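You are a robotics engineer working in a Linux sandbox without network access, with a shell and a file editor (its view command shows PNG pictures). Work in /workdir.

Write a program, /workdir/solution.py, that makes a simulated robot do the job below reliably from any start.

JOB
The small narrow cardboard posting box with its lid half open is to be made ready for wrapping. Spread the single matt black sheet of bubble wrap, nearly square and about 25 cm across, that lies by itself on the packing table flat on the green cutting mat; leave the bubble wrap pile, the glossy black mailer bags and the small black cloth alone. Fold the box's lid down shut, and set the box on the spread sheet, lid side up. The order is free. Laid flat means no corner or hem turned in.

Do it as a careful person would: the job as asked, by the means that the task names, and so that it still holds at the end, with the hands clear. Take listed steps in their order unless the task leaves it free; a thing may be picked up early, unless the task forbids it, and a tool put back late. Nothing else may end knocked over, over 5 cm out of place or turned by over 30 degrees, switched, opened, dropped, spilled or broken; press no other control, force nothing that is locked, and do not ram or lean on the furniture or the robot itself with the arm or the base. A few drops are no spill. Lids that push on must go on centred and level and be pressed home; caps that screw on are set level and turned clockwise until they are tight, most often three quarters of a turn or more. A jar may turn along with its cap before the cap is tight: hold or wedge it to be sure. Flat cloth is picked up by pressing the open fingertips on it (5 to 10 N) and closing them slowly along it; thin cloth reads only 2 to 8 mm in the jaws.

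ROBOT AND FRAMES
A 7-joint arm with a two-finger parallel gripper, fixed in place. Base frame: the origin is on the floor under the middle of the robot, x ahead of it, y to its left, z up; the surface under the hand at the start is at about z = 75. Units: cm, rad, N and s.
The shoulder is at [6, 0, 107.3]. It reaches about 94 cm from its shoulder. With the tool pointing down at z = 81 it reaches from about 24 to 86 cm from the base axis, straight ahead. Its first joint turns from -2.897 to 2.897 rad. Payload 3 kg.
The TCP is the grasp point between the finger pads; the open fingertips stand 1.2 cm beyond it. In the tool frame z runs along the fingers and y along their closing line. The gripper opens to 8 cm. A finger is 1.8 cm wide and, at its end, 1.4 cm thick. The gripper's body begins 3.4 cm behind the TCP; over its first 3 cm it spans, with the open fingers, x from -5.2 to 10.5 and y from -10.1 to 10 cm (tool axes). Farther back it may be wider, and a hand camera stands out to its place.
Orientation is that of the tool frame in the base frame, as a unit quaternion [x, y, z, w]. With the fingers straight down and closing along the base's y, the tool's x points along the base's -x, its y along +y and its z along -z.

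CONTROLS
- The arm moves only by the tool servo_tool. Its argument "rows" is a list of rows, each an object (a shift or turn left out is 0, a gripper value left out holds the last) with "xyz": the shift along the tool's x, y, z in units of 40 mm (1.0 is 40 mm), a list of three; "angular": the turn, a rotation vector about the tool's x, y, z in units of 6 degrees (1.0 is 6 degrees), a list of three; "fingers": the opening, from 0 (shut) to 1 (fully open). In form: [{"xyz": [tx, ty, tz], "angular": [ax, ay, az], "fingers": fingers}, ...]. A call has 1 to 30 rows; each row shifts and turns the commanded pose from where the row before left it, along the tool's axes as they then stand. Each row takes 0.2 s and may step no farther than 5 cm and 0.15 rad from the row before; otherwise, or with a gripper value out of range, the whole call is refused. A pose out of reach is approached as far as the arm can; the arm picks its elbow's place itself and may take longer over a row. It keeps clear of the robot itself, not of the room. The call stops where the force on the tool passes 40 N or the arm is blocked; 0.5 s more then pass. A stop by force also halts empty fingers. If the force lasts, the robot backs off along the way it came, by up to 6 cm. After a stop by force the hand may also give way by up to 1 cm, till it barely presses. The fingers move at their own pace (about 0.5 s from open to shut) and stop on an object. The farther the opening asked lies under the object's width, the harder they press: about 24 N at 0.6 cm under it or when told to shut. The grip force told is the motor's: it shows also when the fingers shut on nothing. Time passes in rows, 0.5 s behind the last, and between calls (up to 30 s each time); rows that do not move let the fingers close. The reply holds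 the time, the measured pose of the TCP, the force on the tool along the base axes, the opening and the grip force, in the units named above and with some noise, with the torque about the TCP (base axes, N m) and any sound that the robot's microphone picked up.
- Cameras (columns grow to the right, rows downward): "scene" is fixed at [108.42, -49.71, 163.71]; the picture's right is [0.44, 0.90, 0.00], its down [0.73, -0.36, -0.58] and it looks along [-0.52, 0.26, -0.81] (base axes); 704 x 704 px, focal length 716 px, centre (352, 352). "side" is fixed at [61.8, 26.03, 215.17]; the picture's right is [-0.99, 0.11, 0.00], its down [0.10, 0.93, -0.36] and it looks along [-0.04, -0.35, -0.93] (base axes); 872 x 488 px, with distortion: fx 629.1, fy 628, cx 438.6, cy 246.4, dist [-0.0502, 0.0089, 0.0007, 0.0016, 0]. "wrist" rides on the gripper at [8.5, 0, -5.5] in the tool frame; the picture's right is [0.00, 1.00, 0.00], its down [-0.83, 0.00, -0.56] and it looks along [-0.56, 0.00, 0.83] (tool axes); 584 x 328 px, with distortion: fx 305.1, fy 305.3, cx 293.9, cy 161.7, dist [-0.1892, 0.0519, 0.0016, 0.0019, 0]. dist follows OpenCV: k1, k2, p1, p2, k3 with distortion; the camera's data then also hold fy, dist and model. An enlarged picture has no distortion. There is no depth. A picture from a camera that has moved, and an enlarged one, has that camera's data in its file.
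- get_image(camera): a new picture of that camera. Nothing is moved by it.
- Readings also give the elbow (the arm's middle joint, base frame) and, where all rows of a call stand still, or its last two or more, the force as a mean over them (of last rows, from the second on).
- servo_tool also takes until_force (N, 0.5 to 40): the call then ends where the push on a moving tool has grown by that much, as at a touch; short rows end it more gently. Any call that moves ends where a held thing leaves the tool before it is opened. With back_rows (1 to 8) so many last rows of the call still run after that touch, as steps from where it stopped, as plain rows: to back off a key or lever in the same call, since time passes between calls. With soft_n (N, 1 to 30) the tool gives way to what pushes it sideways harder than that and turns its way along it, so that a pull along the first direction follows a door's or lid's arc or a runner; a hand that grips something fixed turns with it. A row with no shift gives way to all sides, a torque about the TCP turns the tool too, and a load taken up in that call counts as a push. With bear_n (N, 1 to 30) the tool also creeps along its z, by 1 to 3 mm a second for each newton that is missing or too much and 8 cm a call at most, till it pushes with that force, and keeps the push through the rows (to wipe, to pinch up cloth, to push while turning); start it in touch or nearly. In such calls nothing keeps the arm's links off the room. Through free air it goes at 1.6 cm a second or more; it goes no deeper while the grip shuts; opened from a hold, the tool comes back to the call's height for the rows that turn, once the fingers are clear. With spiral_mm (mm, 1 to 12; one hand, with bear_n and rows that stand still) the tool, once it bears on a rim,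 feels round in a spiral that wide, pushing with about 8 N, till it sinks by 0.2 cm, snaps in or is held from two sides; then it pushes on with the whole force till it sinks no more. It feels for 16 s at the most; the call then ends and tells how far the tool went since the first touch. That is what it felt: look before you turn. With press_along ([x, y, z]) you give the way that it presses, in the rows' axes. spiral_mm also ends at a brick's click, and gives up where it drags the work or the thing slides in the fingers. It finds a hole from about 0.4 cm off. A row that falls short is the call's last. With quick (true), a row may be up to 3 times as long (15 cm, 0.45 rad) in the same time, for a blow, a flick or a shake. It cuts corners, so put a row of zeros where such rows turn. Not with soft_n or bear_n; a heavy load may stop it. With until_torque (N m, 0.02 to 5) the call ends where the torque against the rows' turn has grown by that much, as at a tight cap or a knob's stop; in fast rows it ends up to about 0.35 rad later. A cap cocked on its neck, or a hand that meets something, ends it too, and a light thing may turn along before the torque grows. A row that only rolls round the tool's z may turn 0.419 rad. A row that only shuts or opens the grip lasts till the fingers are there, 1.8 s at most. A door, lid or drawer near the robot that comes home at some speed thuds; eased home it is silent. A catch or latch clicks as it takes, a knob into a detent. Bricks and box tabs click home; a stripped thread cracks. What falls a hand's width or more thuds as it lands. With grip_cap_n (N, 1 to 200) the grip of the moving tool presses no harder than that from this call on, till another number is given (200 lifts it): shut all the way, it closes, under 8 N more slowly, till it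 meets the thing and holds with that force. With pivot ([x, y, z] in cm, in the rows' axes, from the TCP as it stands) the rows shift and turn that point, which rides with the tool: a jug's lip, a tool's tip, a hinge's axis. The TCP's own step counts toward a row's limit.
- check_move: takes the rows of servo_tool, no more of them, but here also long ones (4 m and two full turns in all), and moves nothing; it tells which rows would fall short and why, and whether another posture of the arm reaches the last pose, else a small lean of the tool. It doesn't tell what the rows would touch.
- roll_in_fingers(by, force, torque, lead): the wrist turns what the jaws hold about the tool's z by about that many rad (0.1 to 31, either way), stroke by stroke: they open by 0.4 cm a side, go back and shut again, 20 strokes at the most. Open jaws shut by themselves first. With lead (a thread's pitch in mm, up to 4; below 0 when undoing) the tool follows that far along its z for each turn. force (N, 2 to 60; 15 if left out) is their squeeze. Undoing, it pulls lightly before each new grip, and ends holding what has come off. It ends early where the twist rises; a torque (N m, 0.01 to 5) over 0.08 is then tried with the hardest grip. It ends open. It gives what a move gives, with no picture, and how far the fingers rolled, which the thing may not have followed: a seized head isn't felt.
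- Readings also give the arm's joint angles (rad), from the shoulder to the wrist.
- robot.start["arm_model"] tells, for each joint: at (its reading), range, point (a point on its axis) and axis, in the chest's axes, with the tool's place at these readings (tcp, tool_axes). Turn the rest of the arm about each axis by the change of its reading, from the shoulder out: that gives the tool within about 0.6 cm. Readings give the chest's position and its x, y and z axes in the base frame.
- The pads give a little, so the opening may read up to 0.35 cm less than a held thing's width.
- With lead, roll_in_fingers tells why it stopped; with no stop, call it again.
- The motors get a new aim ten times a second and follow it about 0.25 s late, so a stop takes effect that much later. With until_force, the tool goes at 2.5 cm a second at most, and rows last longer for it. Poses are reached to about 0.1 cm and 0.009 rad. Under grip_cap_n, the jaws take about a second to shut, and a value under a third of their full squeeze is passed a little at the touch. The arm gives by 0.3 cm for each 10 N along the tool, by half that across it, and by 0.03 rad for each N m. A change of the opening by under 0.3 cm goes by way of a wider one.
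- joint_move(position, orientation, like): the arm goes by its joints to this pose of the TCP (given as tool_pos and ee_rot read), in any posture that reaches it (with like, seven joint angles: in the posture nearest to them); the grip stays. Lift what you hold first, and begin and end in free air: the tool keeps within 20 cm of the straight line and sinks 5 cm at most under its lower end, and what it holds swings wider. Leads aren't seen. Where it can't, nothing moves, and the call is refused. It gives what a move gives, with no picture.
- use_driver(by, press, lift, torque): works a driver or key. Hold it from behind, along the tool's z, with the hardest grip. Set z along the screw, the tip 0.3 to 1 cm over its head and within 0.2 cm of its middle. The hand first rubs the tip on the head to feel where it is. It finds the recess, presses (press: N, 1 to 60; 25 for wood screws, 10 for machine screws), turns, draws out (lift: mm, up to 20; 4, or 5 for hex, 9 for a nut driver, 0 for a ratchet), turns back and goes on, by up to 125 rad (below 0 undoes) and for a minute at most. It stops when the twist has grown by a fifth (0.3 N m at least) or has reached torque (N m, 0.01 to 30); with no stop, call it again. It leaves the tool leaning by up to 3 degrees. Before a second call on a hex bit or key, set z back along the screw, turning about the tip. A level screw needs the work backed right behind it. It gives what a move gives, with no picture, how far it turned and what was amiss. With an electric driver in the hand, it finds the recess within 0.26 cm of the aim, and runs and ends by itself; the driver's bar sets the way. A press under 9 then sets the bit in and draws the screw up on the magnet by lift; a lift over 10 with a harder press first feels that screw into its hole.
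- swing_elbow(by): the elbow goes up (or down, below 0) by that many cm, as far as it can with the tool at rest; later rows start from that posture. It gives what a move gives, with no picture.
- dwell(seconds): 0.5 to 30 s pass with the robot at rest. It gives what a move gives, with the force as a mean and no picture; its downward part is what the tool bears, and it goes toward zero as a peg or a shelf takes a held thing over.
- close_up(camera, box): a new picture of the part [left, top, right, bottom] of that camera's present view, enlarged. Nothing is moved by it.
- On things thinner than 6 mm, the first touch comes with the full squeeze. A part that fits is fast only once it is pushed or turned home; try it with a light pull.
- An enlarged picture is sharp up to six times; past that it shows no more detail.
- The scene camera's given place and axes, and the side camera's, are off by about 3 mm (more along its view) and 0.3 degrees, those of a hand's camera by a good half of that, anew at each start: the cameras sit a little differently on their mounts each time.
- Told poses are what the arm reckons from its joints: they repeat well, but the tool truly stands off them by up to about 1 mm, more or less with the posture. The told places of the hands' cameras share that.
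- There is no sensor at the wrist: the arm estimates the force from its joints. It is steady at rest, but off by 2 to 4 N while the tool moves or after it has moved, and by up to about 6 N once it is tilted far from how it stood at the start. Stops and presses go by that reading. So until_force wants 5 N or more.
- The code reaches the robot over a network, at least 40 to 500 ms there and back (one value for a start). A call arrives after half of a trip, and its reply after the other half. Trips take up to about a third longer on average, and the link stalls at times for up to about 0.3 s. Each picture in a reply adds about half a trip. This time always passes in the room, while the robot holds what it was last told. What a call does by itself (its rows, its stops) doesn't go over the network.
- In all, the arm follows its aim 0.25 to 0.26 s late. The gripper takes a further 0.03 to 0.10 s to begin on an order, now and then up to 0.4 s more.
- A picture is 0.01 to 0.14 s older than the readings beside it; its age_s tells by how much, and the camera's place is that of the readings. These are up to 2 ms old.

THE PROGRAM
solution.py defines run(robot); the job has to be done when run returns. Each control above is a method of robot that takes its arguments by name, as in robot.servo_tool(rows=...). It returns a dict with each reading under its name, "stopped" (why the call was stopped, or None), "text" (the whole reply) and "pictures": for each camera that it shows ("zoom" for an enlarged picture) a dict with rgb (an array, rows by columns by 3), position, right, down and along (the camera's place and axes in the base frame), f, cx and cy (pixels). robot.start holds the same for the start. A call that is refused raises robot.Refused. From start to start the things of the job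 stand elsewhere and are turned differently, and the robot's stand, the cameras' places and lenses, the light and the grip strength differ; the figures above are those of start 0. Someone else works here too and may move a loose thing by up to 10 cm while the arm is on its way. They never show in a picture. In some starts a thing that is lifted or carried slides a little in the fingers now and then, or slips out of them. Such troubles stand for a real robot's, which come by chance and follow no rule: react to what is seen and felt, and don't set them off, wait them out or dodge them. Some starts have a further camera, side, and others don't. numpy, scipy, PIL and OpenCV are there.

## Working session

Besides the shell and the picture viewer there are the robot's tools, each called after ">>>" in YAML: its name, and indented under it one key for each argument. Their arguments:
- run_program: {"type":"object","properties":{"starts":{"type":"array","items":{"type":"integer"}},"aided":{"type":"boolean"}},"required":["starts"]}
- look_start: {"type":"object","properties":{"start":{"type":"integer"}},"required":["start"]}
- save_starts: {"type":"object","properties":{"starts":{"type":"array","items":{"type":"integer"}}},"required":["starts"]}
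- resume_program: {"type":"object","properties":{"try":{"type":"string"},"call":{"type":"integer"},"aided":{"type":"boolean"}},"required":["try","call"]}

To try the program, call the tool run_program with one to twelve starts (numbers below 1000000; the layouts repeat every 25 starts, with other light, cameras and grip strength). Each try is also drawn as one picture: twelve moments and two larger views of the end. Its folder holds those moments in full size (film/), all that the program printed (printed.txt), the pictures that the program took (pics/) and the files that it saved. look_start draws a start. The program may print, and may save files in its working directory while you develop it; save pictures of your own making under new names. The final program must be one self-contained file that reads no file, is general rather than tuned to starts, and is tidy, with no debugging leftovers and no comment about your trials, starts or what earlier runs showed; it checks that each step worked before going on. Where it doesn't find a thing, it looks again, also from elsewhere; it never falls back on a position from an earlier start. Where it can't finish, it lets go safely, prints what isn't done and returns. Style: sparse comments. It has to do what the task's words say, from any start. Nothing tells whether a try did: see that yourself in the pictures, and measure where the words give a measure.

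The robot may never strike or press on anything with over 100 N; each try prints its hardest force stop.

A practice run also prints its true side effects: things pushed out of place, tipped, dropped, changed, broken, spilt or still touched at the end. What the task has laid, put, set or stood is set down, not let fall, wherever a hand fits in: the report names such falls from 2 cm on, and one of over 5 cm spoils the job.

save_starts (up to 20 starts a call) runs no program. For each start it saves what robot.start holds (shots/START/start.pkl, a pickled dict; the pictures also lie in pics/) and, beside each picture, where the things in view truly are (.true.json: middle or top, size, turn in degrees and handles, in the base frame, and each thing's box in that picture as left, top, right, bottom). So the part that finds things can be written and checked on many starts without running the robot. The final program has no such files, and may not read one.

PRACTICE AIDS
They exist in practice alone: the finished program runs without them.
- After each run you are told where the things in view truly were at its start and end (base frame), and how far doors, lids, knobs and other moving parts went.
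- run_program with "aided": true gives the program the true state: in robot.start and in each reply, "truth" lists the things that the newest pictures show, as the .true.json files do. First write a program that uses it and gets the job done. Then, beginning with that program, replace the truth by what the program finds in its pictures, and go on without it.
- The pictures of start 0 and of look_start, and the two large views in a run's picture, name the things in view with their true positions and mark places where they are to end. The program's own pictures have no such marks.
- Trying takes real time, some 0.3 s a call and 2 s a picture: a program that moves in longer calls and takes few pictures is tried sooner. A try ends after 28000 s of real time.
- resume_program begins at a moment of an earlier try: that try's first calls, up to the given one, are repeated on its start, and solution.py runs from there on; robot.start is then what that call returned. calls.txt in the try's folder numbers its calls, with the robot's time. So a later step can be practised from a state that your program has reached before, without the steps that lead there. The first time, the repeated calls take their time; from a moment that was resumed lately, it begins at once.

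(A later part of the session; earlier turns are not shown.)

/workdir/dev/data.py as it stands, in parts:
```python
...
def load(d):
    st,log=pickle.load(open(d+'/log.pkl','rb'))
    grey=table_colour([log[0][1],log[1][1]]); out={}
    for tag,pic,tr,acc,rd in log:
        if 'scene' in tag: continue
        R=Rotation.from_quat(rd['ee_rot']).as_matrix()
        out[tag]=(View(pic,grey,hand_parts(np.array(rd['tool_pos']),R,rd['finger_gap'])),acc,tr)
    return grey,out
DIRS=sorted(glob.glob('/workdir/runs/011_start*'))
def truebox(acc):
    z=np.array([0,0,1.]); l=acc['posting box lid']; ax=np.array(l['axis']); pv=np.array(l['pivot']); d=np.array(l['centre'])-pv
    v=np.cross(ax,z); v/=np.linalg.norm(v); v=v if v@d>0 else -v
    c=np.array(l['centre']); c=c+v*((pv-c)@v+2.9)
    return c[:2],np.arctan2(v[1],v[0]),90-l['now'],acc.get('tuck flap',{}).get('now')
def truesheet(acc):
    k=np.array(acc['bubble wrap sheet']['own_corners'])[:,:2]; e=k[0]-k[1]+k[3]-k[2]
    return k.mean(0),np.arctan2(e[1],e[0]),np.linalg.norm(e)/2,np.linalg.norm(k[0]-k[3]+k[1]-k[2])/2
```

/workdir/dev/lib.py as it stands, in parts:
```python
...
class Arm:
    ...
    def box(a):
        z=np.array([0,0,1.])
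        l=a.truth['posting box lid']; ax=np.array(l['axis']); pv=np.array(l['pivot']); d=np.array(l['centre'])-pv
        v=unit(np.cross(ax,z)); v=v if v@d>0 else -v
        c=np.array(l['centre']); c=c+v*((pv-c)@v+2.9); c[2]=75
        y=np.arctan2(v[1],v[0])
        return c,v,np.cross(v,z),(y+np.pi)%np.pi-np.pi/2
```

View /workdir/pics/m.png

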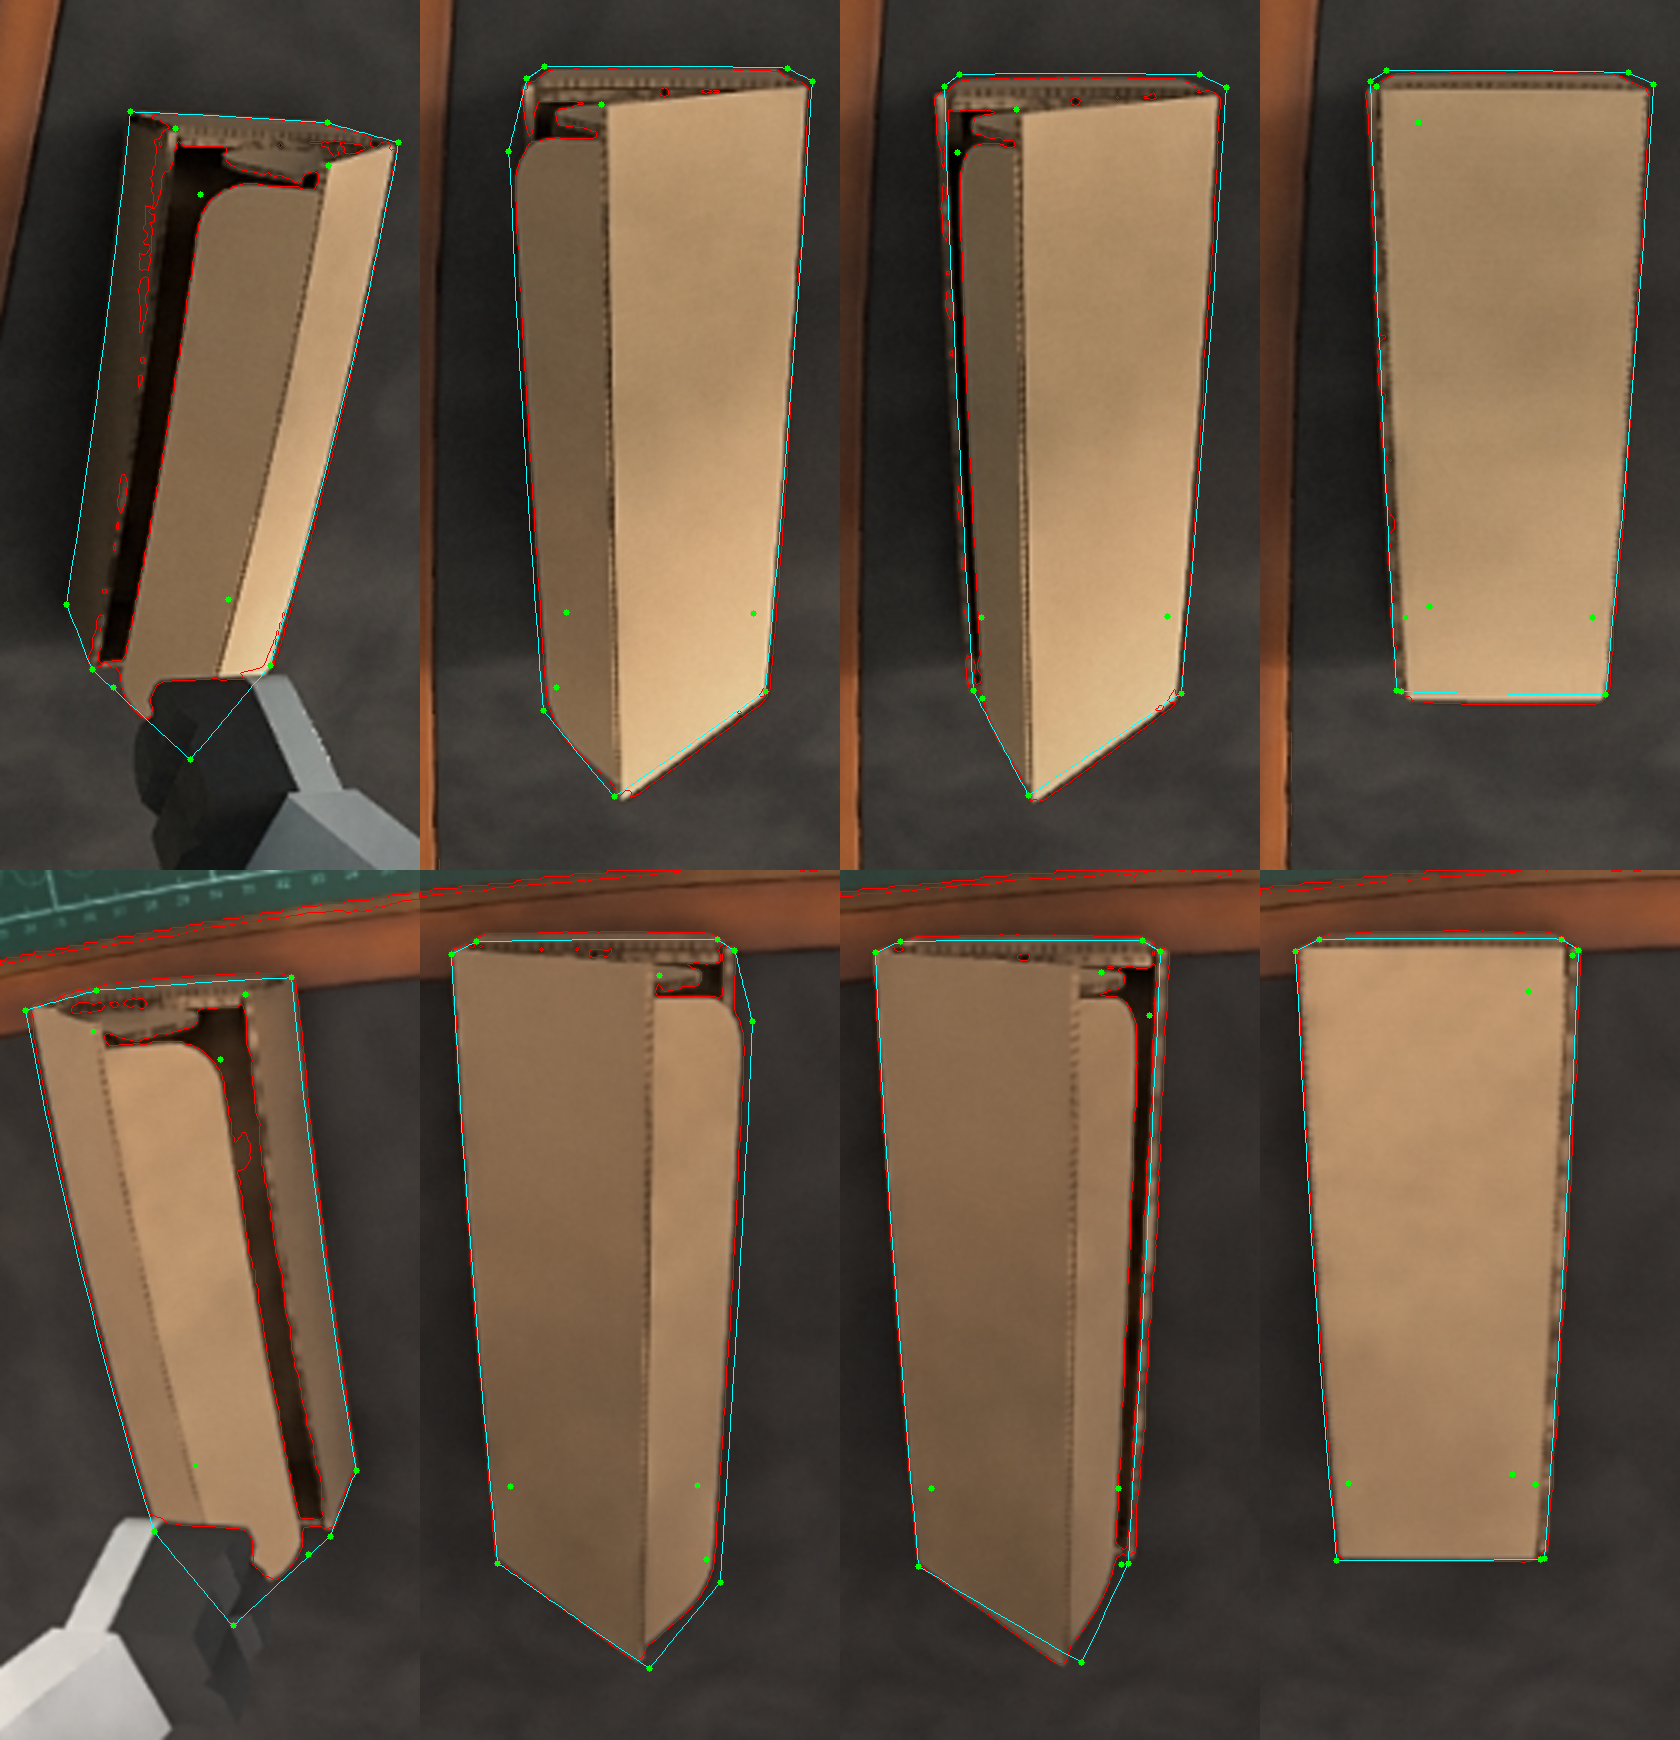

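```bash
cd /workdir && cat > dev/vis.py <<'EOF'
"""Shut the posting box, spread the bubble wrap sheet on the mat and set the box on it."""
from dataclasses import dataclass

import cv2
import numpy as np
from scipy.ndimage import map_coordinates
from scipy.optimize import minimize
from scipy.spatial.transform import Rotation

# Lengths are in cm; heights are taken from the table top.
TABLE = 75.0
UP = np.array([0.0, 0.0, 1.0])
CAMERA = np.array([8.5, 0.0, -5.5])
SHEET = np.array([25.0, 22.5])
BOX = np.array([16.9, 6.2])
WALL, HINGE, LID, FLAP = 3.55, np.array([-2.95, 3.75]), 5.75, 2.75
CELL = 0.5
GRID = np.stack(np.meshgrid(np.arange(10, 110, CELL), np.arange(-55, 50, CELL)), -1)


def axes(yaw):
    return np.array([[np.cos(yaw), np.sin(yaw)], [-np.sin(yaw), np.cos(yaw)]])


def wrap(angle, period=np.pi):
    return (angle + period / 2) % period - period / 2


def at(xy, height):
    xy = np.asarray(xy, float)
    return np.concatenate([xy, np.full(xy.shape[:-1] + (1,), TABLE + height)], -1)


def above(value, limit, width):
    return np.clip(0.5 + (value - limit) / width, 0, 1)


@dataclass
class Patch:
    """A rectangle lying on the table."""
    centre: np.ndarray
    yaw: float
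    size: np.ndarray

    def corners(self):
        return at(self.centre + np.array([[1, 1], [-1, 1], [-1, -1], [1, -1]]) * self.size / 2 @ axes(self.yaw), 0.2)

    def distance(self, xy):
        return (np.abs((xy - self.centre) @ axes(self.yaw).T) - self.size / 2).max(-1)

    def near(self, other, distance, angle):
        return np.linalg.norm(self.centre - other.centre) < distance and abs(wrap(self.yaw - other.yaw)) < angle


@dataclass
class Box:
    """The posting box: facing points to its front wall, lid is the lid's rise, flap the tuck flap's bend."""
    centre: np.ndarray
    facing: float
    lid: float
    flap: float

    @property
    def front(self):
        return np.append(axes(self.facing)[0], 0)

    @property
    def footprint(self):
        return Patch(self.centre, wrap(self.facing + np.pi / 2), BOX)

    def corners(self):
        rim = HINGE + LID * axes(self.lid)[0]
        tip = rim + FLAP * axes(self.lid - self.flap)[0]
        end, side = BOX / 2
        half = np.array([[-side, end, 0], [side, end, 0], [-side, end - 0.1, HINGE[1]], [side, end, WALL],
                         [rim[0], end - 0.15, rim[1]], [tip[0], end - 1.7, tip[1]]])
        local = np.vstack([half, half * [1, -1, 1]])
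        return np.column_stack([self.centre + local[:, :2] @ axes(self.facing), TABLE + local[:, 2]])


def colours(rgb, blur):
    """Brightness and the red and blue tints of each pixel."""
    red, green, blue = cv2.split(cv2.GaussianBlur(rgb.astype(np.float32), (0, 0), blur) + 2)
    return green, np.log(red / green), np.log(blue / green)


def table_colour(pictures):
    """The commonest dark grey, which is the table top's."""
    level, red, blue = np.concatenate([np.reshape(colours(p["rgb"], 2), (3, -1)) for p in pictures], 1)
    dark = (level > 25) & (level < 110) & (np.abs(red) < 0.25) & (np.abs(blue) < 0.25)
    counts, reds, blues = np.histogram2d(red[dark], blue[dark], 100, [[-0.25, 0.25]] * 2)
    i, j = np.unravel_index(cv2.GaussianBlur(counts, (0, 0), 1.2).argmax(), counts.shape)
    near = dark & (np.hypot(red - reds[i], blue - blues[j]) < 0.025)
    return [float(np.median(channel[near])) for channel in (level, red, blue)]


class View:
    """A hand camera picture, with layers that tell how like each material its pixels are."""

    def __init__(self, picture, fingers, grey):
        self.camera = picture
        self.seen = np.ones(picture["rgb"].shape[:2], np.float32)
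        for finger in fingers:
            cv2.fillPoly(self.seen, [self.outline(finger).astype(np.int32)], 0)
        level, red, blue = colours(picture["rgb"], 0.6)
        level, red, blue = level / grey[0], red - grey[1], blue - grey[2]
        tan = above(red - blue, 0.22, 0.12) * above(-red, -0.3, 0.08) * above(red, 0.02, 0.06)
        card = np.maximum(tan * (0.65 + 0.35 * above(level, 1.3, 0.6)), 0.5 * above(-level, -0.4, 0.2))
        level, red, blue = colours(picture["rgb"], 1.2)
        level, red, blue = level / grey[0], red - grey[1], blue - grey[2]
        green = above(-red - blue, 0.24, 0.12) * above(-red, 0.12, 0.1) * above(level, 0.55, 0.3)
        dark = (1 - green) * above(blue - red, -0.12, 0.1) * above(-level, -1.8, 0.4)
        sheet = dark * above(blue - red, 0.045, 0.09)
        table = (dark - sheet) * above(level, 0.55, 0.2)
        self.layers = {"card": card, "not card": 1 - tan, "green": green, "sheet": sheet, "table": table,
                       "bare": np.minimum(table + green + above(red, 0.3, 0.08), 1)}

    def rays(self, points):
        cam = self.camera
        offset = points - cam["position"]
        depth = np.maximum(offset @ cam["along"], 0.5)
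        return np.stack([offset @ cam["right"] / depth, offset @ cam["down"] / depth], -1)

    def pixels(self, rays):
        cam = self.camera
        x, y = np.moveaxis(np.clip(rays, -3, 3), -1, 0)
        if cam.get("dist") is not None:
            k1, k2, p1, p2, k3 = cam["dist"]
            r = x * x + y * y
            k = 1 + r * (k1 + r * (k2 + r * k3))
            x, y = x * k + 2 * p1 * x * y + p2 * (r + 2 * x * x), y * k + p1 * (r + 2 * y * y) + 2 * p2 * x * y
        return np.stack([cam["cx"] + cam["f"] * x, cam["cy"] + cam.get("fy", cam["f"]) * y], -1)

    def outline(self, corners):
        """The silhouette of a convex body, as closely spaced pixels."""
        rays = self.rays(corners)
        hull = rays[cv2.convexHull(rays.astype(np.float32), returnPoints=False)[:, 0]]
        steps = np.arange(32)[:, None] / 32
        return self.pixels((hull[:, None] + steps * (np.roll(hull, -1, 0) - hull)[:, None]).reshape(-1, 2))

    def sample(self, layer, points):
        """The layer's values at a 2-D array of points, and whether each is in sight."""
        pixels = self.pixels(self.rays(points)).astype(np.float32) - 0.5
        seen = cv2.remap(self.seen, pixels, None, cv2.INTER_LINEAR)
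        return cv2.remap(self.layers[layer], pixels, None, cv2.INTER_LINEAR) * seen, seen

    def contrast(self, layer, thing):
        """How much more of the layer lies inside the thing's silhouette than just round it."""
        inside = cv2.fillPoly(np.zeros_like(self.seen), [self.outline(thing.corners()).astype(np.int32)], 1)
        rim = cv2.dilate(inside, np.ones((15, 15))) - inside
        inner, outer = ((self.layers[layer] * self.seen * zone).sum() / max((self.seen * zone).sum(), 1)
                        for zone in (inside, rim))
        return inner - outer


def plan(views, layer, height=0.2):
    """The layer on GRID as if seen from straight above, and where it is in sight."""
    total, seen = np.sum([view.sample(layer, at(GRID, height)) for view in views], 0)
    return total / np.maximum(seen, 1), np.minimum(seen, 1)


def search(views, layer, around, size, gap, height):
    """The rectangle most like one layer with another all round it, and a score of up to 1."""
    (inner, seen), (outer, _) = plan(views, layer, height), plan(views, around, height)
    span = np.arange(-22, 22.1, CELL)
    offsets = np.stack(np.meshgrid(span, span), -1)
    found, best = None, -np.inf
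    for yaw in np.radians(np.arange(-90, 90, 7.5)):
        distance = Patch(np.zeros(2), yaw, size).distance(offsets)
        score = -1
        for value, zone, least in ((inner, distance < 0, 0.8), (outer, np.abs(distance - gap - 1) < 1, 0.6)):
            kernel = zone.astype(np.float32) / zone.sum()
            mean, share = (cv2.filter2D(a, -1, kernel, borderType=cv2.BORDER_CONSTANT) for a in (value, seen))
            score = score + mean / np.maximum(share, least)
        if score.max() > best:
            found, best = Patch(GRID.reshape(-1, 2)[score.argmax()], yaw, size), score.max()
    return found, best


def fit(views, layer, build, guesses, scales):
    """The thing build(parameters) whose silhouettes cover the layer best."""
    sums = [np.pad(np.cumsum((2 * view.layers[layer] - 1) * view.seen, 1), ((1, 1), (1, 0))) for view in views]

    def loss(scaled):
        corners, total = build(scaled * scales).corners(), 0.0
        for view, rows in zip(views, sums):
            edge = view.outline(corners)
            ahead = np.roll(edge, -1, 0)
            x, y = (edge + ahead).T / 2
            total -= map_coordinates(rows, [y + 0.5, x], order=1, mode="nearest") @ (ahead - edge)[:, 1]
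        return total

    def descend(scaled):
        for size in (1.0, 0.4):
            simplex = scaled + size * np.vstack([0 * scaled, np.eye(len(scaled))])
            scaled = minimize(loss, scaled, method="Nelder-Mead",
                              options={"initial_simplex": simplex, "xatol": 0.02, "fatol": 0.5}).x
        return scaled

    return build(min((descend(np.asarray(guess) / scales) for guess in guesses), key=loss) * scales)


def fit_patch(views, layer, rough):
    patch = fit(views, layer, lambda p: Patch(p[:2], p[2], np.abs(p[3:])),
                [[*rough.centre, rough.yaw, *rough.size]], np.array([1, 1, 0.06, 1, 1]))
    if patch.size[0] < patch.size[1]:
        return Patch(patch.centre, wrap(patch.yaw + np.pi / 2), patch.size[::-1])
    return patch


def fit_box(views, rough):
    """Place and shape of the box, tried both ways round."""
    guesses = [[*rough.centre, rough.yaw + side, lid, 1.5] for side in (-np.pi / 2, np.pi / 2) for lid in (0.1, 0.8)]
    return fit(views, "card", lambda p: Box(p[:2], p[2], np.clip(p[3], 0, 2.2), np.clip(p[4], 0.2, 1.85)),
               guesses, np.array([0.7, 0.7, 0.06, 0.15, 0.2]))


def track_box(view, box):
    """The place of a box whose shape is known."""
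    return fit([view], "card", lambda p: Box(p[:2], p[2], box.lid, box.flap),
               [[*box.centre, box.facing]], np.array([0.7, 0.7, 0.06]))
EOF
sed -i 's/View(pic,grey,hand_parts(np.array(rd\[.tool_pos.\]),R,rd\[.finger_gap.\]))/View(pic,hand_parts(np.array(rd["tool_pos"]),R,rd["finger_gap"]),grey)/' dev/data.py
cat > dev/t2.py <<'EOF'
exec(open('/workdir/dev/data.py').read())
import time
np.set_printoptions(precision=2,suppress=True)
for d in DIRS:
    grey,V=load(d); print(d)
    for ts in [['open_top','open_front'],['folded_top','folded_front'],['shut_top'],['set_top','end']]:
        vs=[V[t][0] for t in ts]; acc=V[ts[0]][1]; t0=time.time()
        p,sc=search(vs[:1],'card','not card',np.array([15,5.]),2.5,3.5); t1=time.time()
        b=fit_box(vs,p); c,f,lid,flap=truebox(acc)
        print('%-11s coarse %.2f d=%.1f | dv,du %s dyaw %6.1f lid %5.1f/%5.1f flap %5.1f/%s match %s  %.1f %.1f'%(ts[0],sc,np.linalg.norm(p.centre-c),axes(f)@(b.centre-c),np.degrees(wrap(b.facing-f,2*np.pi)),np.degrees(b.lid),lid,np.degrees(b.flap),flap,np.array([v.contrast('card',b) for v in vs]),t1-t0,time.time()-t1))
        if ts[0] in('open_top','shut_top'):
            v=V['prepinch' if ts[0]=='open_top' else 'pregrasp'][0]; b2=track_box(v,b); print('      track',axes(f)@(b2.centre-c),np.degrees(b2.facing-b.facing).round(1),v.contrast('card',b).round(2))
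    o=[]
    for t in V:
        p,sc=search([V[t][0]],'card','not card',np.array([15,5.]),2.5,3.5); c=truebox(V[t][1])[0]
        if np.linalg.norm(p.centre-c)>3: o.append('%s %.2f'%(t,sc))
    print('  false box',o)
    for t in V:
        if t not in('survey0','survey1','sheet_high','sheet_low','laid','end'): continue
        v,acc,_=V[t]; p,sc=search([v],'sheet','bare',SHEET-1,1,0.2); s=fit_patch([v],'sheet',p); c,y,w,h=truesheet(acc)
        print('  %-10s sheet %.2f'%(t,sc),s.centre-c,np.degrees(wrap(s.yaw-y)).round(1),s.size,'true %.1f %.1f'%(w,h),v.contrast('sheet',s).round(2))
    vs=[V['survey0'][0],V['survey1'][0]]; p,sc=search(vs,'green','not card',SHEET,0,0.2); m=fit_patch(vs[1:],'green',p); s=truesheet(V['survey0'][1])[0][1]-11.25
    print('  mat %.2f'%sc,m.centre-[0,round(s)],np.degrees(m.yaw).round(1),m.size,'edge',(m.centre[1]-round(s)+m.size[1]/2).round(2))
EOF
python dev/t2.py
```

```text
/workdir/runs/011_start1
open_top    coarse 0.98 d=1.8 | dv,du [0.06 0.13] dyaw    0.2 lid  47.2/ 44.4 flap 106.0/90.0 match [0.82 0.73]  0.2 0.4
      track [-0.01 -0.24] 0.6 0.9
folded_top  coarse 0.96 d=1.4 | dv,du [0.09 0.21] dyaw    0.7 lid  44.8/ 42.9 flap 106.0/105.0 match [0.88 0.7 ]  0.3 0.6
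shut_top    coarse 0.99 d=1.2 | dv,du [0.04 0.1 ] dyaw    0.3 lid   4.4/  0.0 flap 106.0/105.0 match [0.94]  0.3 0.3
      track [0.14 0.56] -0.2 0.89
set_top     coarse 1.00 d=0.9 | dv,du [0.03 0.29] dyaw -179.5 lid  12.4/  0.0 flap  95.0/105.0 match [0.77 0.83]  0.3 0.5
  false box ['survey0 0.91', 'sheet_high 0.73', 'sheet_low 0.63', 'sheet_held 0.80', 'sheet_over 0.51']
  survey0    sheet 0.90 [0.26 0.27] -0.3 [25.29 22.89] true 25.0 22.5 0.84
  survey1    sheet 0.53 [2.38 0.07] -89.3 [23.04 20.88] true 25.0 22.5 0.89
  sheet_high sheet 0.89 [0.25 0.18] 0.9 [25.47 22.79] true 25.0 22.5 0.83
  sheet_low  sheet 0.86 [ 0.13 -0.2 ] -1.6 [25.78 22.85] true 25.0 22.5 0.8
  laid       sheet 0.87 [0.32 0.01] 1.9 [25.07 21.43] true 24.9 21.8 0.92
  end        sheet 0.54 [ 0.4 -0.1] -0.1 [24.77 22.39] true 24.8 22.5 0.64
  mat 0.92 [ 76.02 -22.36] 0.4 [39.12 23.09] edge -10.82
/workdir/runs/011_start13
open_top    coarse 0.96 d=1.6 | dv,du [ 0.12 -0.09] dyaw   -0.1 lid  30.5/ 44.4 flap  93.5/90.0 match [0.87 0.85]  0.3 0.6
      track [ 0.24 -0.26] 1.2 0.6
folded_top  coarse 0.96 d=1.1 | dv,du [0.14 0.03] dyaw    0.1 lid  40.8/ 41.9 flap  97.5/105.0 match [0.91 0.86]  0.3 0.7
shut_top    coarse 0.98 d=1.0 | dv,du [ 0.17 -0.08] dyaw    0.0 lid   1.0/  0.0 flap  85.0/105.0 match [0.95]  0.3 0.3
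      track [ 0.18 -0.14] -0.8 0.95
set_top     coarse 1.00 d=0.9 | dv,du [0.14 0.24] dyaw   -0.6 lid   7.0/  0.0 flap  85.5/104.9 match [0.76 0.81]  0.3 0.3
  false box ['sheet_high 0.70', 'sheet_low 0.62', 'sheet_held 0.70', 'sheet_over 0.46']
  survey0    sheet 0.82 [ 0.1  -0.03] 0.8 [25.69 22.8 ] true 25.0 22.5 0.78
  survey1    sheet 0.56 [ 1.62 -0.85] -80.3 [22.8  22.32] true 25.0 22.5 0.69
  sheet_high sheet 0.82 [-0.16 -0.12] -0.6 [25.44 22.73] true 25.0 22.5 0.77
  sheet_low  sheet 0.86 [-0.25 -0.21] -1.3 [25.74 22.71] true 25.0 22.5 0.83
  laid       sheet 0.76 [ 0.2  -0.23] -0.1 [25.2 21.9] true 24.9 22.3 0.93
  end        sheet 0.52 [ 0.12 -0.3 ] 0.9 [25.36 22.1 ] true 25.0 22.5 0.65
  mat 0.85 [ 75.48 -22.82] -3.1 [38.65 23.46] edge -11.09
/workdir/runs/011_start18
open_top    coarse 0.97 d=1.9 | dv,du [-0.23  0.21] dyaw    0.2 lid  29.0/ 44.4 flap  91.8/90.0 match [0.82 0.84]  0.2 0.4
      track [-0.05  0.6 ] -0.2 0.72
folded_top  coarse 0.97 d=1.8 | dv,du [-0.25  0.09] dyaw    0.4 lid  46.0/ 44.4 flap 106.0/101.3 match [0.9  0.82]  0.2 0.4
shut_top    coarse 0.98 d=0.3 | dv,du [-0.2  -0.13] dyaw    0.5 lid  19.1/  8.8 flap  59.5/62.3 match [0.9]  0.3 0.3
      track [-0.68 -0.38] 3.8 0.62
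set_top     coarse 1.00 d=0.6 | dv,du [-0.26  0.15] dyaw   -0.2 lid  13.2/  0.0 flap  11.5/105.0 match [0.8  0.82]  0.3 0.4
  false box ['sheet_high 0.73', 'sheet_low 0.69', 'sheet_over 0.56']
  survey0    sheet 0.94 [0.41 0.43] 0.1 [25.06 22.52] true 25.0 22.5 0.85
  survey1    sheet 0.54 [0.39 0.01] 2.0 [24.72 22.72] true 25.0 22.5 0.91
  sheet_high sheet 0.90 [0.17 0.37] -0.2 [25.04 22.51] true 25.0 22.5 0.85
  sheet_low  sheet 0.91 [0.31 0.25] -0.9 [25.33 22.42] true 25.0 22.5 0.81
  laid       sheet 0.64 [0.11 0.04] 1.6 [25.3  21.39] true 25.0 21.7 0.86
  end        sheet 0.25 [0.06 0.19] 0.0 [24.85 22.43] true 24.9 22.4 0.53
  mat 0.80 [ 75.65 -22.26] 0.5 [38.7  22.97] edge -10.77
/workdir/runs/011_start21
open_top    coarse 0.98 d=1.4 | dv,du [0.11 0.11] dyaw    0.1 lid  46.4/ 44.4 flap 106.0/90.0 match [0.87 0.88]  0.2 0.7
      track [-0.07  0.3 ] 0.4 0.75
folded_top  coarse 0.97 d=1.0 | dv,du [0.1  0.06] dyaw   -0.1 lid  45.8/ 40.1 flap  95.3/105.0 match [0.87 0.84]  0.3 0.3
shut_top    coarse 1.00 d=0.9 | dv,du [-0.01  0.02] dyaw  179.9 lid   0.0/  0.0 flap 105.3/105.0 match [0.96]  0.2 0.2
      track [-0.07 -0.13] -0.4 0.96
set_top     coarse 1.00 d=1.1 | dv,du [-0.11  0.12] dyaw   -0.3 lid  11.9/  0.0 flap  83.5/105.0 match [0.9  0.87]  0.2 0.4
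  false box ['survey0 0.89', 'sheet_high 0.72', 'sheet_low 0.70', 'sheet_held 0.74', 'sheet_over 0.51']
  survey0    sheet 0.87 [-0.26  0.06] 0.2 [25.02 22.67] true 25.0 22.5 0.83
  survey1    sheet 0.54 [ 2.01 -0.52] -83.8 [22.72 21.44] true 25.0 22.5 0.81
  sheet_high sheet 0.87 [-0.15  0.07] -0.3 [25.16 22.59] true 25.0 22.5 0.84
  sheet_low  sheet 0.87 [-0.03 -0.05] -0.0 [25.31 22.46] true 25.0 22.5 0.83
  laid       sheet 0.73 [-0.12 -0.2 ] 1.1 [24.95 21.46] true 25.0 22.0 0.85
  end        sheet 0.48 [-0.35 -0.25] 1.0 [24.71 22.18] true 25.0 22.5 0.59
  mat 0.81 [ 71.84 -22.54] 0.3 [32.32 22.99] edge -11.04
/workdir/runs/011_start4
open_top    coarse 0.94 d=1.2 | dv,du [0.27 0.05] dyaw    0.2 lid  46.1/ 44.4 flap  88.7/90.0 match [0.94 0.85]  0.2 0.3
      track [ 0.16 -0.11] 0.2 0.9
folded_top  coarse 0.94 d=1.1 | dv,du [ 0.27 -0.09] dyaw    0.7 lid  46.7/ 43.1 flap  93.5/105.0 match [0.91 0.81]  0.2 0.4
shut_top    coarse 0.98 d=0.2 | dv,du [0.23 0.12] dyaw   -0.0 lid   4.3/  0.0 flap  90.7/105.0 match [0.94]  0.2 0.2
      track [0.22 0.41] 0.3 0.96
set_top     coarse 1.00 d=0.8 | dv,du [0.14 0.05] dyaw    0.0 lid  13.0/  0.0 flap  84.0/105.0 match [0.79 0.83]  0.2 0.3
  false box ['survey0 0.65', 'sheet_high 0.71', 'sheet_low 0.52', 'sheet_held 0.66', 'sheet_over 0.82']
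  survey0    sheet 0.91 [ 0.28 -0.31] 0.9 [25.59 22.59] true 25.0 22.5 0.89
  survey1    sheet 0.58 [ 0.05 -2.21] 17.1 [25.97 22.42] true 25.0 22.5 0.63
  sheet_high sheet 0.83 [ 0.23 -0.29] -0.0 [25.37 22.56] true 25.0 22.5 0.79
  sheet_low  sheet 0.89 [ 0.44 -0.27] -0.0 [25.82 22.73] true 25.0 22.5 0.8
  laid       sheet 0.87 [ 0.28 -0.41] 0.7 [24.72 21.73] true 25.0 22.0 0.89
  end        sheet 0.53 [ 0.17 -0.51] 0.3 [24.79 22.48] true 25.0 22.5 0.61
  mat 0.93 [ 75.96 -22.93] 0.2 [39.33 23.21] edge -11.32
/workdir/runs/011_start6
open_top    coarse 0.95 d=1.2 | dv,du [-0.39  0.07] dyaw   -0.1 lid  48.9/ 44.4 flap  80.7/90.0 match [0.92 0.78]  0.2 0.3
      track [-0.55  0.19] 1.2 0.86
folded_top  coarse 0.97 d=1.3 | dv,du [-0.42  0.19] dyaw   -0.0 lid  50.7/ 43.1 flap  85.4/105.0 match [0.91 0.82]  0.2 0.3
shut_top    coarse 1.00 d=0.9 | dv,du [-0.27 -0.03] dyaw  179.4 lid   7.7/  0.0 flap 106.0/105.0 match [0.88]  0.2 0.2
      track [-0.33 -0.31] 0.3 0.78
set_top     coarse 1.00 d=1.5 | dv,du [-0.12 -0.12] dyaw  179.9 lid  17.6/  0.0 flap  85.2/104.9 match [0.84 0.89]  0.2 0.3
  false box ['sheet_low 0.64', 'sheet_held 0.71', 'sheet_over 0.49']
  survey0    sheet 0.89 [ 0.3  -0.12] -0.0 [25.76 22.95] true 25.0 22.5 0.85
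  survey1    sheet 0.36 [0.98 1.17] 76.9 [22.26 22.11] true 25.0 22.5 0.61
  sheet_high sheet 0.89 [ 0.33 -0.24] 0.4 [25.76 22.89] true 25.0 22.5 0.84
  sheet_low  sheet 0.86 [ 0.18 -0.33] -2.3 [26.17 23.14] true 25.0 22.5 0.78
  laid       sheet 0.78 [ 0.24 -0.49] 1.0 [25.54 22.35] true 25.0 22.4 0.87
  end        sheet 0.47 [ 0.07 -0.47] 0.5 [25.26 22.53] true 25.0 22.5 0.64
  mat 0.94 [ 73.52 -23.42] 0.1 [34.71 24.19] edge -11.33
```

```bash
cd /workdir && python - <<'EOF'
s=open('dev/vis.py').read()
s=s.replace("""        hull = rays[cv2.convexHull(rays.astype(np.float32), returnPoints=False)[:, 0]]
        steps = np.arange(32)[:, None] / 32
        return self.pixels((hull[:, None] + steps * (np.roll(hull, -1, 0) - hull)[:, None]).reshape(-1, 2))
""","""        order = cv2.convexHull(rays.astype(np.float32), returnPoints=False)[:, 0]
        hull = rays[np.append(order, order[0])]
        run = np.append(0, np.cumsum(np.linalg.norm(np.diff(hull, axis=0), axis=1)))
        steps = np.union1d(run, np.linspace(0, run[-1], 1000))
        return self.pixels(np.column_stack([np.interp(steps, run, axis) for axis in hull.T]))
""")
s=s.replace("""            ahead = np.roll(edge, -1, 0)
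            x, y = (edge + ahead).T / 2
            total -= map_coordinates(rows, [y + 0.5, x], order=1, mode="nearest") @ (ahead - edge)[:, 1]
""","""            x, y = (edge[1:] + edge[:-1]).T / 2
            total -= map_coordinates(rows, [y + 0.5, x], order=1, mode="nearest") @ np.diff(edge[:, 1])
""")
s=s.replace("""    flap: float

""","""    flap: float
    base: float

""")
s=s.replace("TABLE + local[:, 2]])","TABLE + self.base + local[:, 2]])")
s=s.replace("def fit_box(views, rough):","def fit_box(views, rough, base):").replace("np.clip(p[4], 0.2, 1.85)),","np.clip(p[4], 0.2, 1.85), base),")
s=s.replace("box.lid, box.flap),","box.lid, box.flap, box.base),")
s=s.replace('''        self.layers = {"card": card, "not card": 1 - tan, "green": green, "sheet": sheet, "table": table,
                       "bare": np.minimum(table + green + above(red, 0.3, 0.08), 1)}''','''        bare = np.minimum(table + green + above(red, 0.3, 0.08), 1)
        self.layers = {"card": card, "green": green, "sheet": sheet, "table": table,
                       "bare": bare, "ground": np.minimum(bare + dark, 1)}''')
open('dev/vis.py','w').write(s)
t=open('dev/t2.py').read().replace("'not card'","'ground'").replace("fit_box(vs,p)","fit_box(vs,p,0.6 if ts[0]=='set_top' else 0)").replace("'survey0','survey1','sheet_high'","'survey0','sheet_high'").replace("o.append('%s %.2f'%(t,sc))","o.append('%s %.2f %s'%(t,sc,p.centre))")
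open('dev/t2.py','w').write(t)
EOF
python dev/t2.py
```

```text
/workdir/runs/011_start1
open_top    coarse 0.96 d=1.4 | dv,du [0.   0.12] dyaw    0.5 lid  46.5/ 44.4 flap  88.2/90.0 match [0.94 0.74]  0.2 0.5
      track [-0.03 -0.04] 0.0 0.91
folded_top  coarse 0.95 d=1.4 | dv,du [0.09 0.17] dyaw    0.4 lid  45.5/ 42.9 flap 100.8/105.0 match [0.88 0.71]  0.2 0.5
shut_top    coarse 0.99 d=0.9 | dv,du [0.01 0.13] dyaw -179.5 lid   4.1/  0.0 flap 105.3/105.0 match [0.95]  0.2 0.2
      track [ 0.09 -0.03] 0.1 0.91
set_top     coarse 1.00 d=0.9 | dv,du [0.1  0.26] dyaw -179.9 lid   3.8/  0.0 flap  84.1/105.0 match [0.82 0.85]  0.2 0.4
  false box ['survey0 0.91 [65.5 -2. ]', 'sheet_high 0.56 [63.  -1.5]', 'sheet_low 0.53 [40.  25.5]', 'sheet_held 0.79 [63.5 -3. ]', 'sheet_over 0.51 [75.5 -3.5]']
  survey0    sheet 0.90 [0.23 0.29] 0.2 [25.32 22.87] true 25.0 22.5 0.84
  sheet_high sheet 0.89 [0.23 0.17] 0.3 [25.29 22.79] true 25.0 22.5 0.83
  sheet_low  sheet 0.86 [ 0.23 -0.03] 0.2 [25.29 22.79] true 25.0 22.5 0.81
  laid       sheet 0.87 [0.37 0.01] 0.7 [24.84 21.47] true 24.9 21.8 0.94
  end        sheet 0.54 [ 0.22 -0.09] 0.5 [24.63 22.34] true 24.8 22.5 0.66
  mat 0.90 [ 76.03 -22.36] 0.3 [39.21 23.05] edge -10.83
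/workdir/runs/011_start13
open_top    coarse 0.95 d=1.1 | dv,du [ 0.11 -0.09] dyaw    0.2 lid  44.9/ 44.4 flap  91.0/90.0 match [0.94 0.85]  0.2 0.5
      track [ 0.09 -0.16] 0.1 0.82
folded_top  coarse 0.95 d=1.1 | dv,du [ 0.14 -0.03] dyaw    0.2 lid  43.2/ 41.9 flap  96.4/105.0 match [0.92 0.86]  0.2 0.5
shut_top    coarse 0.97 d=1.1 | dv,du [ 0.16 -0.05] dyaw    0.2 lid   0.4/  0.0 flap  94.5/105.0 match [0.95]  0.2 0.3
      track [0.15 0.03] 0.3 0.94
set_top     coarse 1.00 d=0.9 | dv,du [0.13 0.03] dyaw -179.9 lid   1.6/  0.0 flap  90.9/104.9 match [0.84 0.83]  0.2 0.5
  false box ['sheet_low 0.54 [39.5 30.5]', 'sheet_held 0.64 [65.5 -1.5]', 'sheet_over 0.39 [101.  -50.5]']
  survey0    sheet 0.82 [-0.11 -0.06] 0.1 [25.24 22.83] true 25.0 22.5 0.79
  sheet_high sheet 0.82 [-0.06 -0.11] 0.0 [25.22 22.69] true 25.0 22.5 0.78
  sheet_low  sheet 0.86 [-0.03 -0.09] 0.1 [25.19 22.7 ] true 25.0 22.5 0.84
  laid       sheet 0.76 [-0.01 -0.23] 0.2 [24.9  21.88] true 24.9 22.3 0.94
  end        sheet 0.52 [-0.08 -0.31] 0.3 [24.84 22.16] true 25.0 22.5 0.67
  mat 0.83 [ 75.76 -22.77] 0.1 [39.11 23.22] edge -11.17
/workdir/runs/011_start18
open_top    coarse 0.96 d=1.9 | dv,du [-0.22  0.12] dyaw    0.3 lid  46.3/ 44.4 flap  88.7/90.0 match [0.91 0.86]  0.3 0.7
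      track [-0.33 -0.15] -1.0 0.94
folded_top  coarse 0.96 d=1.8 | dv,du [-0.25  0.11] dyaw    0.3 lid  46.0/ 44.4 flap  96.6/101.3 match [0.9  0.81]  0.2 0.4
shut_top    coarse 0.98 d=1.6 | dv,du [-0.2   0.06] dyaw    0.4 lid  12.2/  8.8 flap  54.0/62.3 match [0.9]  0.2 0.2
      track [-0.56 -0.16] 2.7 0.65
set_top     coarse 1.00 d=0.6 | dv,du [-0.22  0.15] dyaw    0.0 lid   6.7/  0.0 flap  11.5/105.0 match [0.85 0.82]  0.2 0.5
  false box ['sheet_high 0.56 [50. 26.]', 'sheet_low 0.55 [40.  25.5]', 'sheet_over 0.55 [72.5 -8.5]']
  survey0    sheet 0.94 [0.21 0.44] 0.3 [25.09 22.5 ] true 25.0 22.5 0.88
  sheet_high sheet 0.90 [0.2  0.38] 0.3 [25.05 22.49] true 25.0 22.5 0.85
  sheet_low  sheet 0.91 [0.2  0.36] 0.5 [25.1  22.48] true 25.0 22.5 0.86
  laid       sheet 0.64 [0.11 0.04] 1.2 [25.2  21.35] true 25.0 21.7 0.85
  end        sheet 0.25 [0.08 0.19] -0.1 [24.64 22.42] true 24.9 22.4 0.53
  mat 0.78 [ 75.85 -22.27] 0.0 [39.08 23.03] edge -10.76
/workdir/runs/011_start21
open_top    coarse 0.97 d=1.4 | dv,du [0.06 0.12] dyaw   -0.2 lid  46.0/ 44.4 flap  92.1/90.0 match [0.93 0.88]  0.2 0.5
      track [-0.13  0.53] -0.0 0.76
folded_top  coarse 0.97 d=1.0 | dv,du [0.08 0.07] dyaw   -0.1 lid  44.9/ 40.1 flap  95.2/105.0 match [0.87 0.83]  0.2 0.5
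shut_top    coarse 1.00 d=0.9 | dv,du [0.03 0.07] dyaw    0.1 lid   0.0/  0.0 flap 106.0/105.0 match [0.96]  0.2 0.3
      track [0.02 0.14] -0.2 0.96
set_top     coarse 1.00 d=1.1 | dv,du [-0.   0.1] dyaw   -0.1 lid   3.3/  0.0 flap  79.1/105.0 match [0.93 0.89]  0.2 0.5
  false box ['survey0 0.72 [ 21.5 -12.5]', 'sheet_high 0.70 [63.5 -4.5]', 'sheet_low 0.54 [39.5 20.5]', 'sheet_held 0.74 [ 64. -10.]', 'sheet_over 0.44 [ 72.5 -40. ]']
  survey0    sheet 0.87 [-0.21  0.07] 0.1 [25.11 22.64] true 25.0 22.5 0.84
  sheet_high sheet 0.87 [-0.2   0.05] -0.1 [25.14 22.63] true 25.0 22.5 0.84
  sheet_low  sheet 0.87 [-0.16 -0.03] 0.1 [25.01 22.48] true 25.0 22.5 0.83
  laid       sheet 0.73 [-0.12 -0.2 ] 0.3 [24.74 21.48] true 25.0 22.0 0.85
  end        sheet 0.48 [-0.29 -0.26] 0.1 [24.64 22.14] true 25.0 22.5 0.6
  mat 0.79 [ 75.5  -22.55] -0.0 [39.   23.01] edge -11.04
/workdir/runs/011_start4
open_top    coarse 0.93 d=1.2 | dv,du [0.27 0.02] dyaw    0.1 lid  47.8/ 44.4 flap  87.4/90.0 match [0.94 0.85]  0.2 0.6
      track [0.16 0.11] -0.7 0.88
folded_top  coarse 0.93 d=1.1 | dv,du [ 0.27 -0.01] dyaw    0.4 lid  47.8/ 43.1 flap  92.7/105.0 match [0.93 0.81]  0.2 0.5
shut_top    coarse 0.97 d=0.2 | dv,du [0.2  0.11] dyaw -179.8 lid   4.2/  0.0 flap 106.0/105.0 match [0.94]  0.2 0.3
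      track [ 0.16 -0.04] -0.0 0.96
set_top     coarse 1.00 d=0.8 | dv,du [0.24 0.1 ] dyaw  179.9 lid   3.9/  0.0 flap 102.6/105.0 match [0.82 0.84]  0.2 0.5
  false box ['survey0 0.42 [68.5 10.5]', 'sheet_high 0.54 [52.  30.5]', 'sheet_low 0.45 [44. 32.]', 'sheet_held 0.60 [40. 31.]', 'sheet_over 0.78 [101. -49.]']
  survey0    sheet 0.91 [ 0.18 -0.33] 0.5 [25.21 22.59] true 25.0 22.5 0.89
  sheet_high sheet 0.83 [ 0.24 -0.3 ] 0.3 [25.17 22.57] true 25.0 22.5 0.79
  sheet_low  sheet 0.89 [ 0.2  -0.23] 0.5 [25.4  22.74] true 25.0 22.5 0.81
  laid       sheet 0.87 [ 0.33 -0.41] 0.6 [24.75 21.75] true 25.0 22.0 0.89
  end        sheet 0.53 [ 0.13 -0.5 ] 0.5 [24.83 22.46] true 25.0 22.5 0.61
  mat 0.92 [ 75.96 -22.92] 0.2 [39.23 23.21] edge -11.32
/workdir/runs/011_start6
open_top    coarse 0.94 d=1.2 | dv,du [-0.39  0.05] dyaw   -0.0 lid  50.1/ 44.4 flap  79.2/90.0 match [0.93 0.79]  0.2 0.6
      track [-0.51 -0.  ] 1.5 0.85
folded_top  coarse 0.96 d=1.3 | dv,du [-0.42  0.14] dyaw   -0.1 lid  48.7/ 43.1 flap  87.6/105.0 match [0.91 0.82]  0.2 0.6
shut_top    coarse 1.00 d=0.9 | dv,du [-0.23  0.13] dyaw   -0.3 lid  10.0/  0.0 flap 100.3/105.0 match [0.91]  0.2 0.4
      track [-0.26  0.1 ] -0.0 0.78
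set_top     coarse 1.00 d=1.5 | dv,du [-0.18 -0.  ] dyaw  180.0 lid  10.9/  0.0 flap  82.9/104.9 match [0.89 0.9 ]  0.2 0.5
  false box ['sheet_low 0.56 [40.  25.5]', 'sheet_held 0.62 [58.5 -5.5]', 'sheet_over 0.37 [ 73.  -35.5]']
  survey0    sheet 0.89 [ 0.27 -0.12] -0.1 [25.43 22.96] true 25.0 22.5 0.85
  sheet_high sheet 0.89 [ 0.21 -0.25] -0.0 [25.5  22.92] true 25.0 22.5 0.85
  sheet_low  sheet 0.86 [ 0.27 -0.2 ] 0.0 [25.74 23.21] true 25.0 22.5 0.82
  laid       sheet 0.78 [ 0.25 -0.5 ] 0.1 [25.45 22.38] true 25.0 22.4 0.88
  end        sheet 0.47 [ 0.16 -0.48] -0.0 [25.09 22.53] true 25.0 22.5 0.64
  mat 0.92 [ 76.1  -23.06] 0.1 [39.7  23.45] edge -11.34
```

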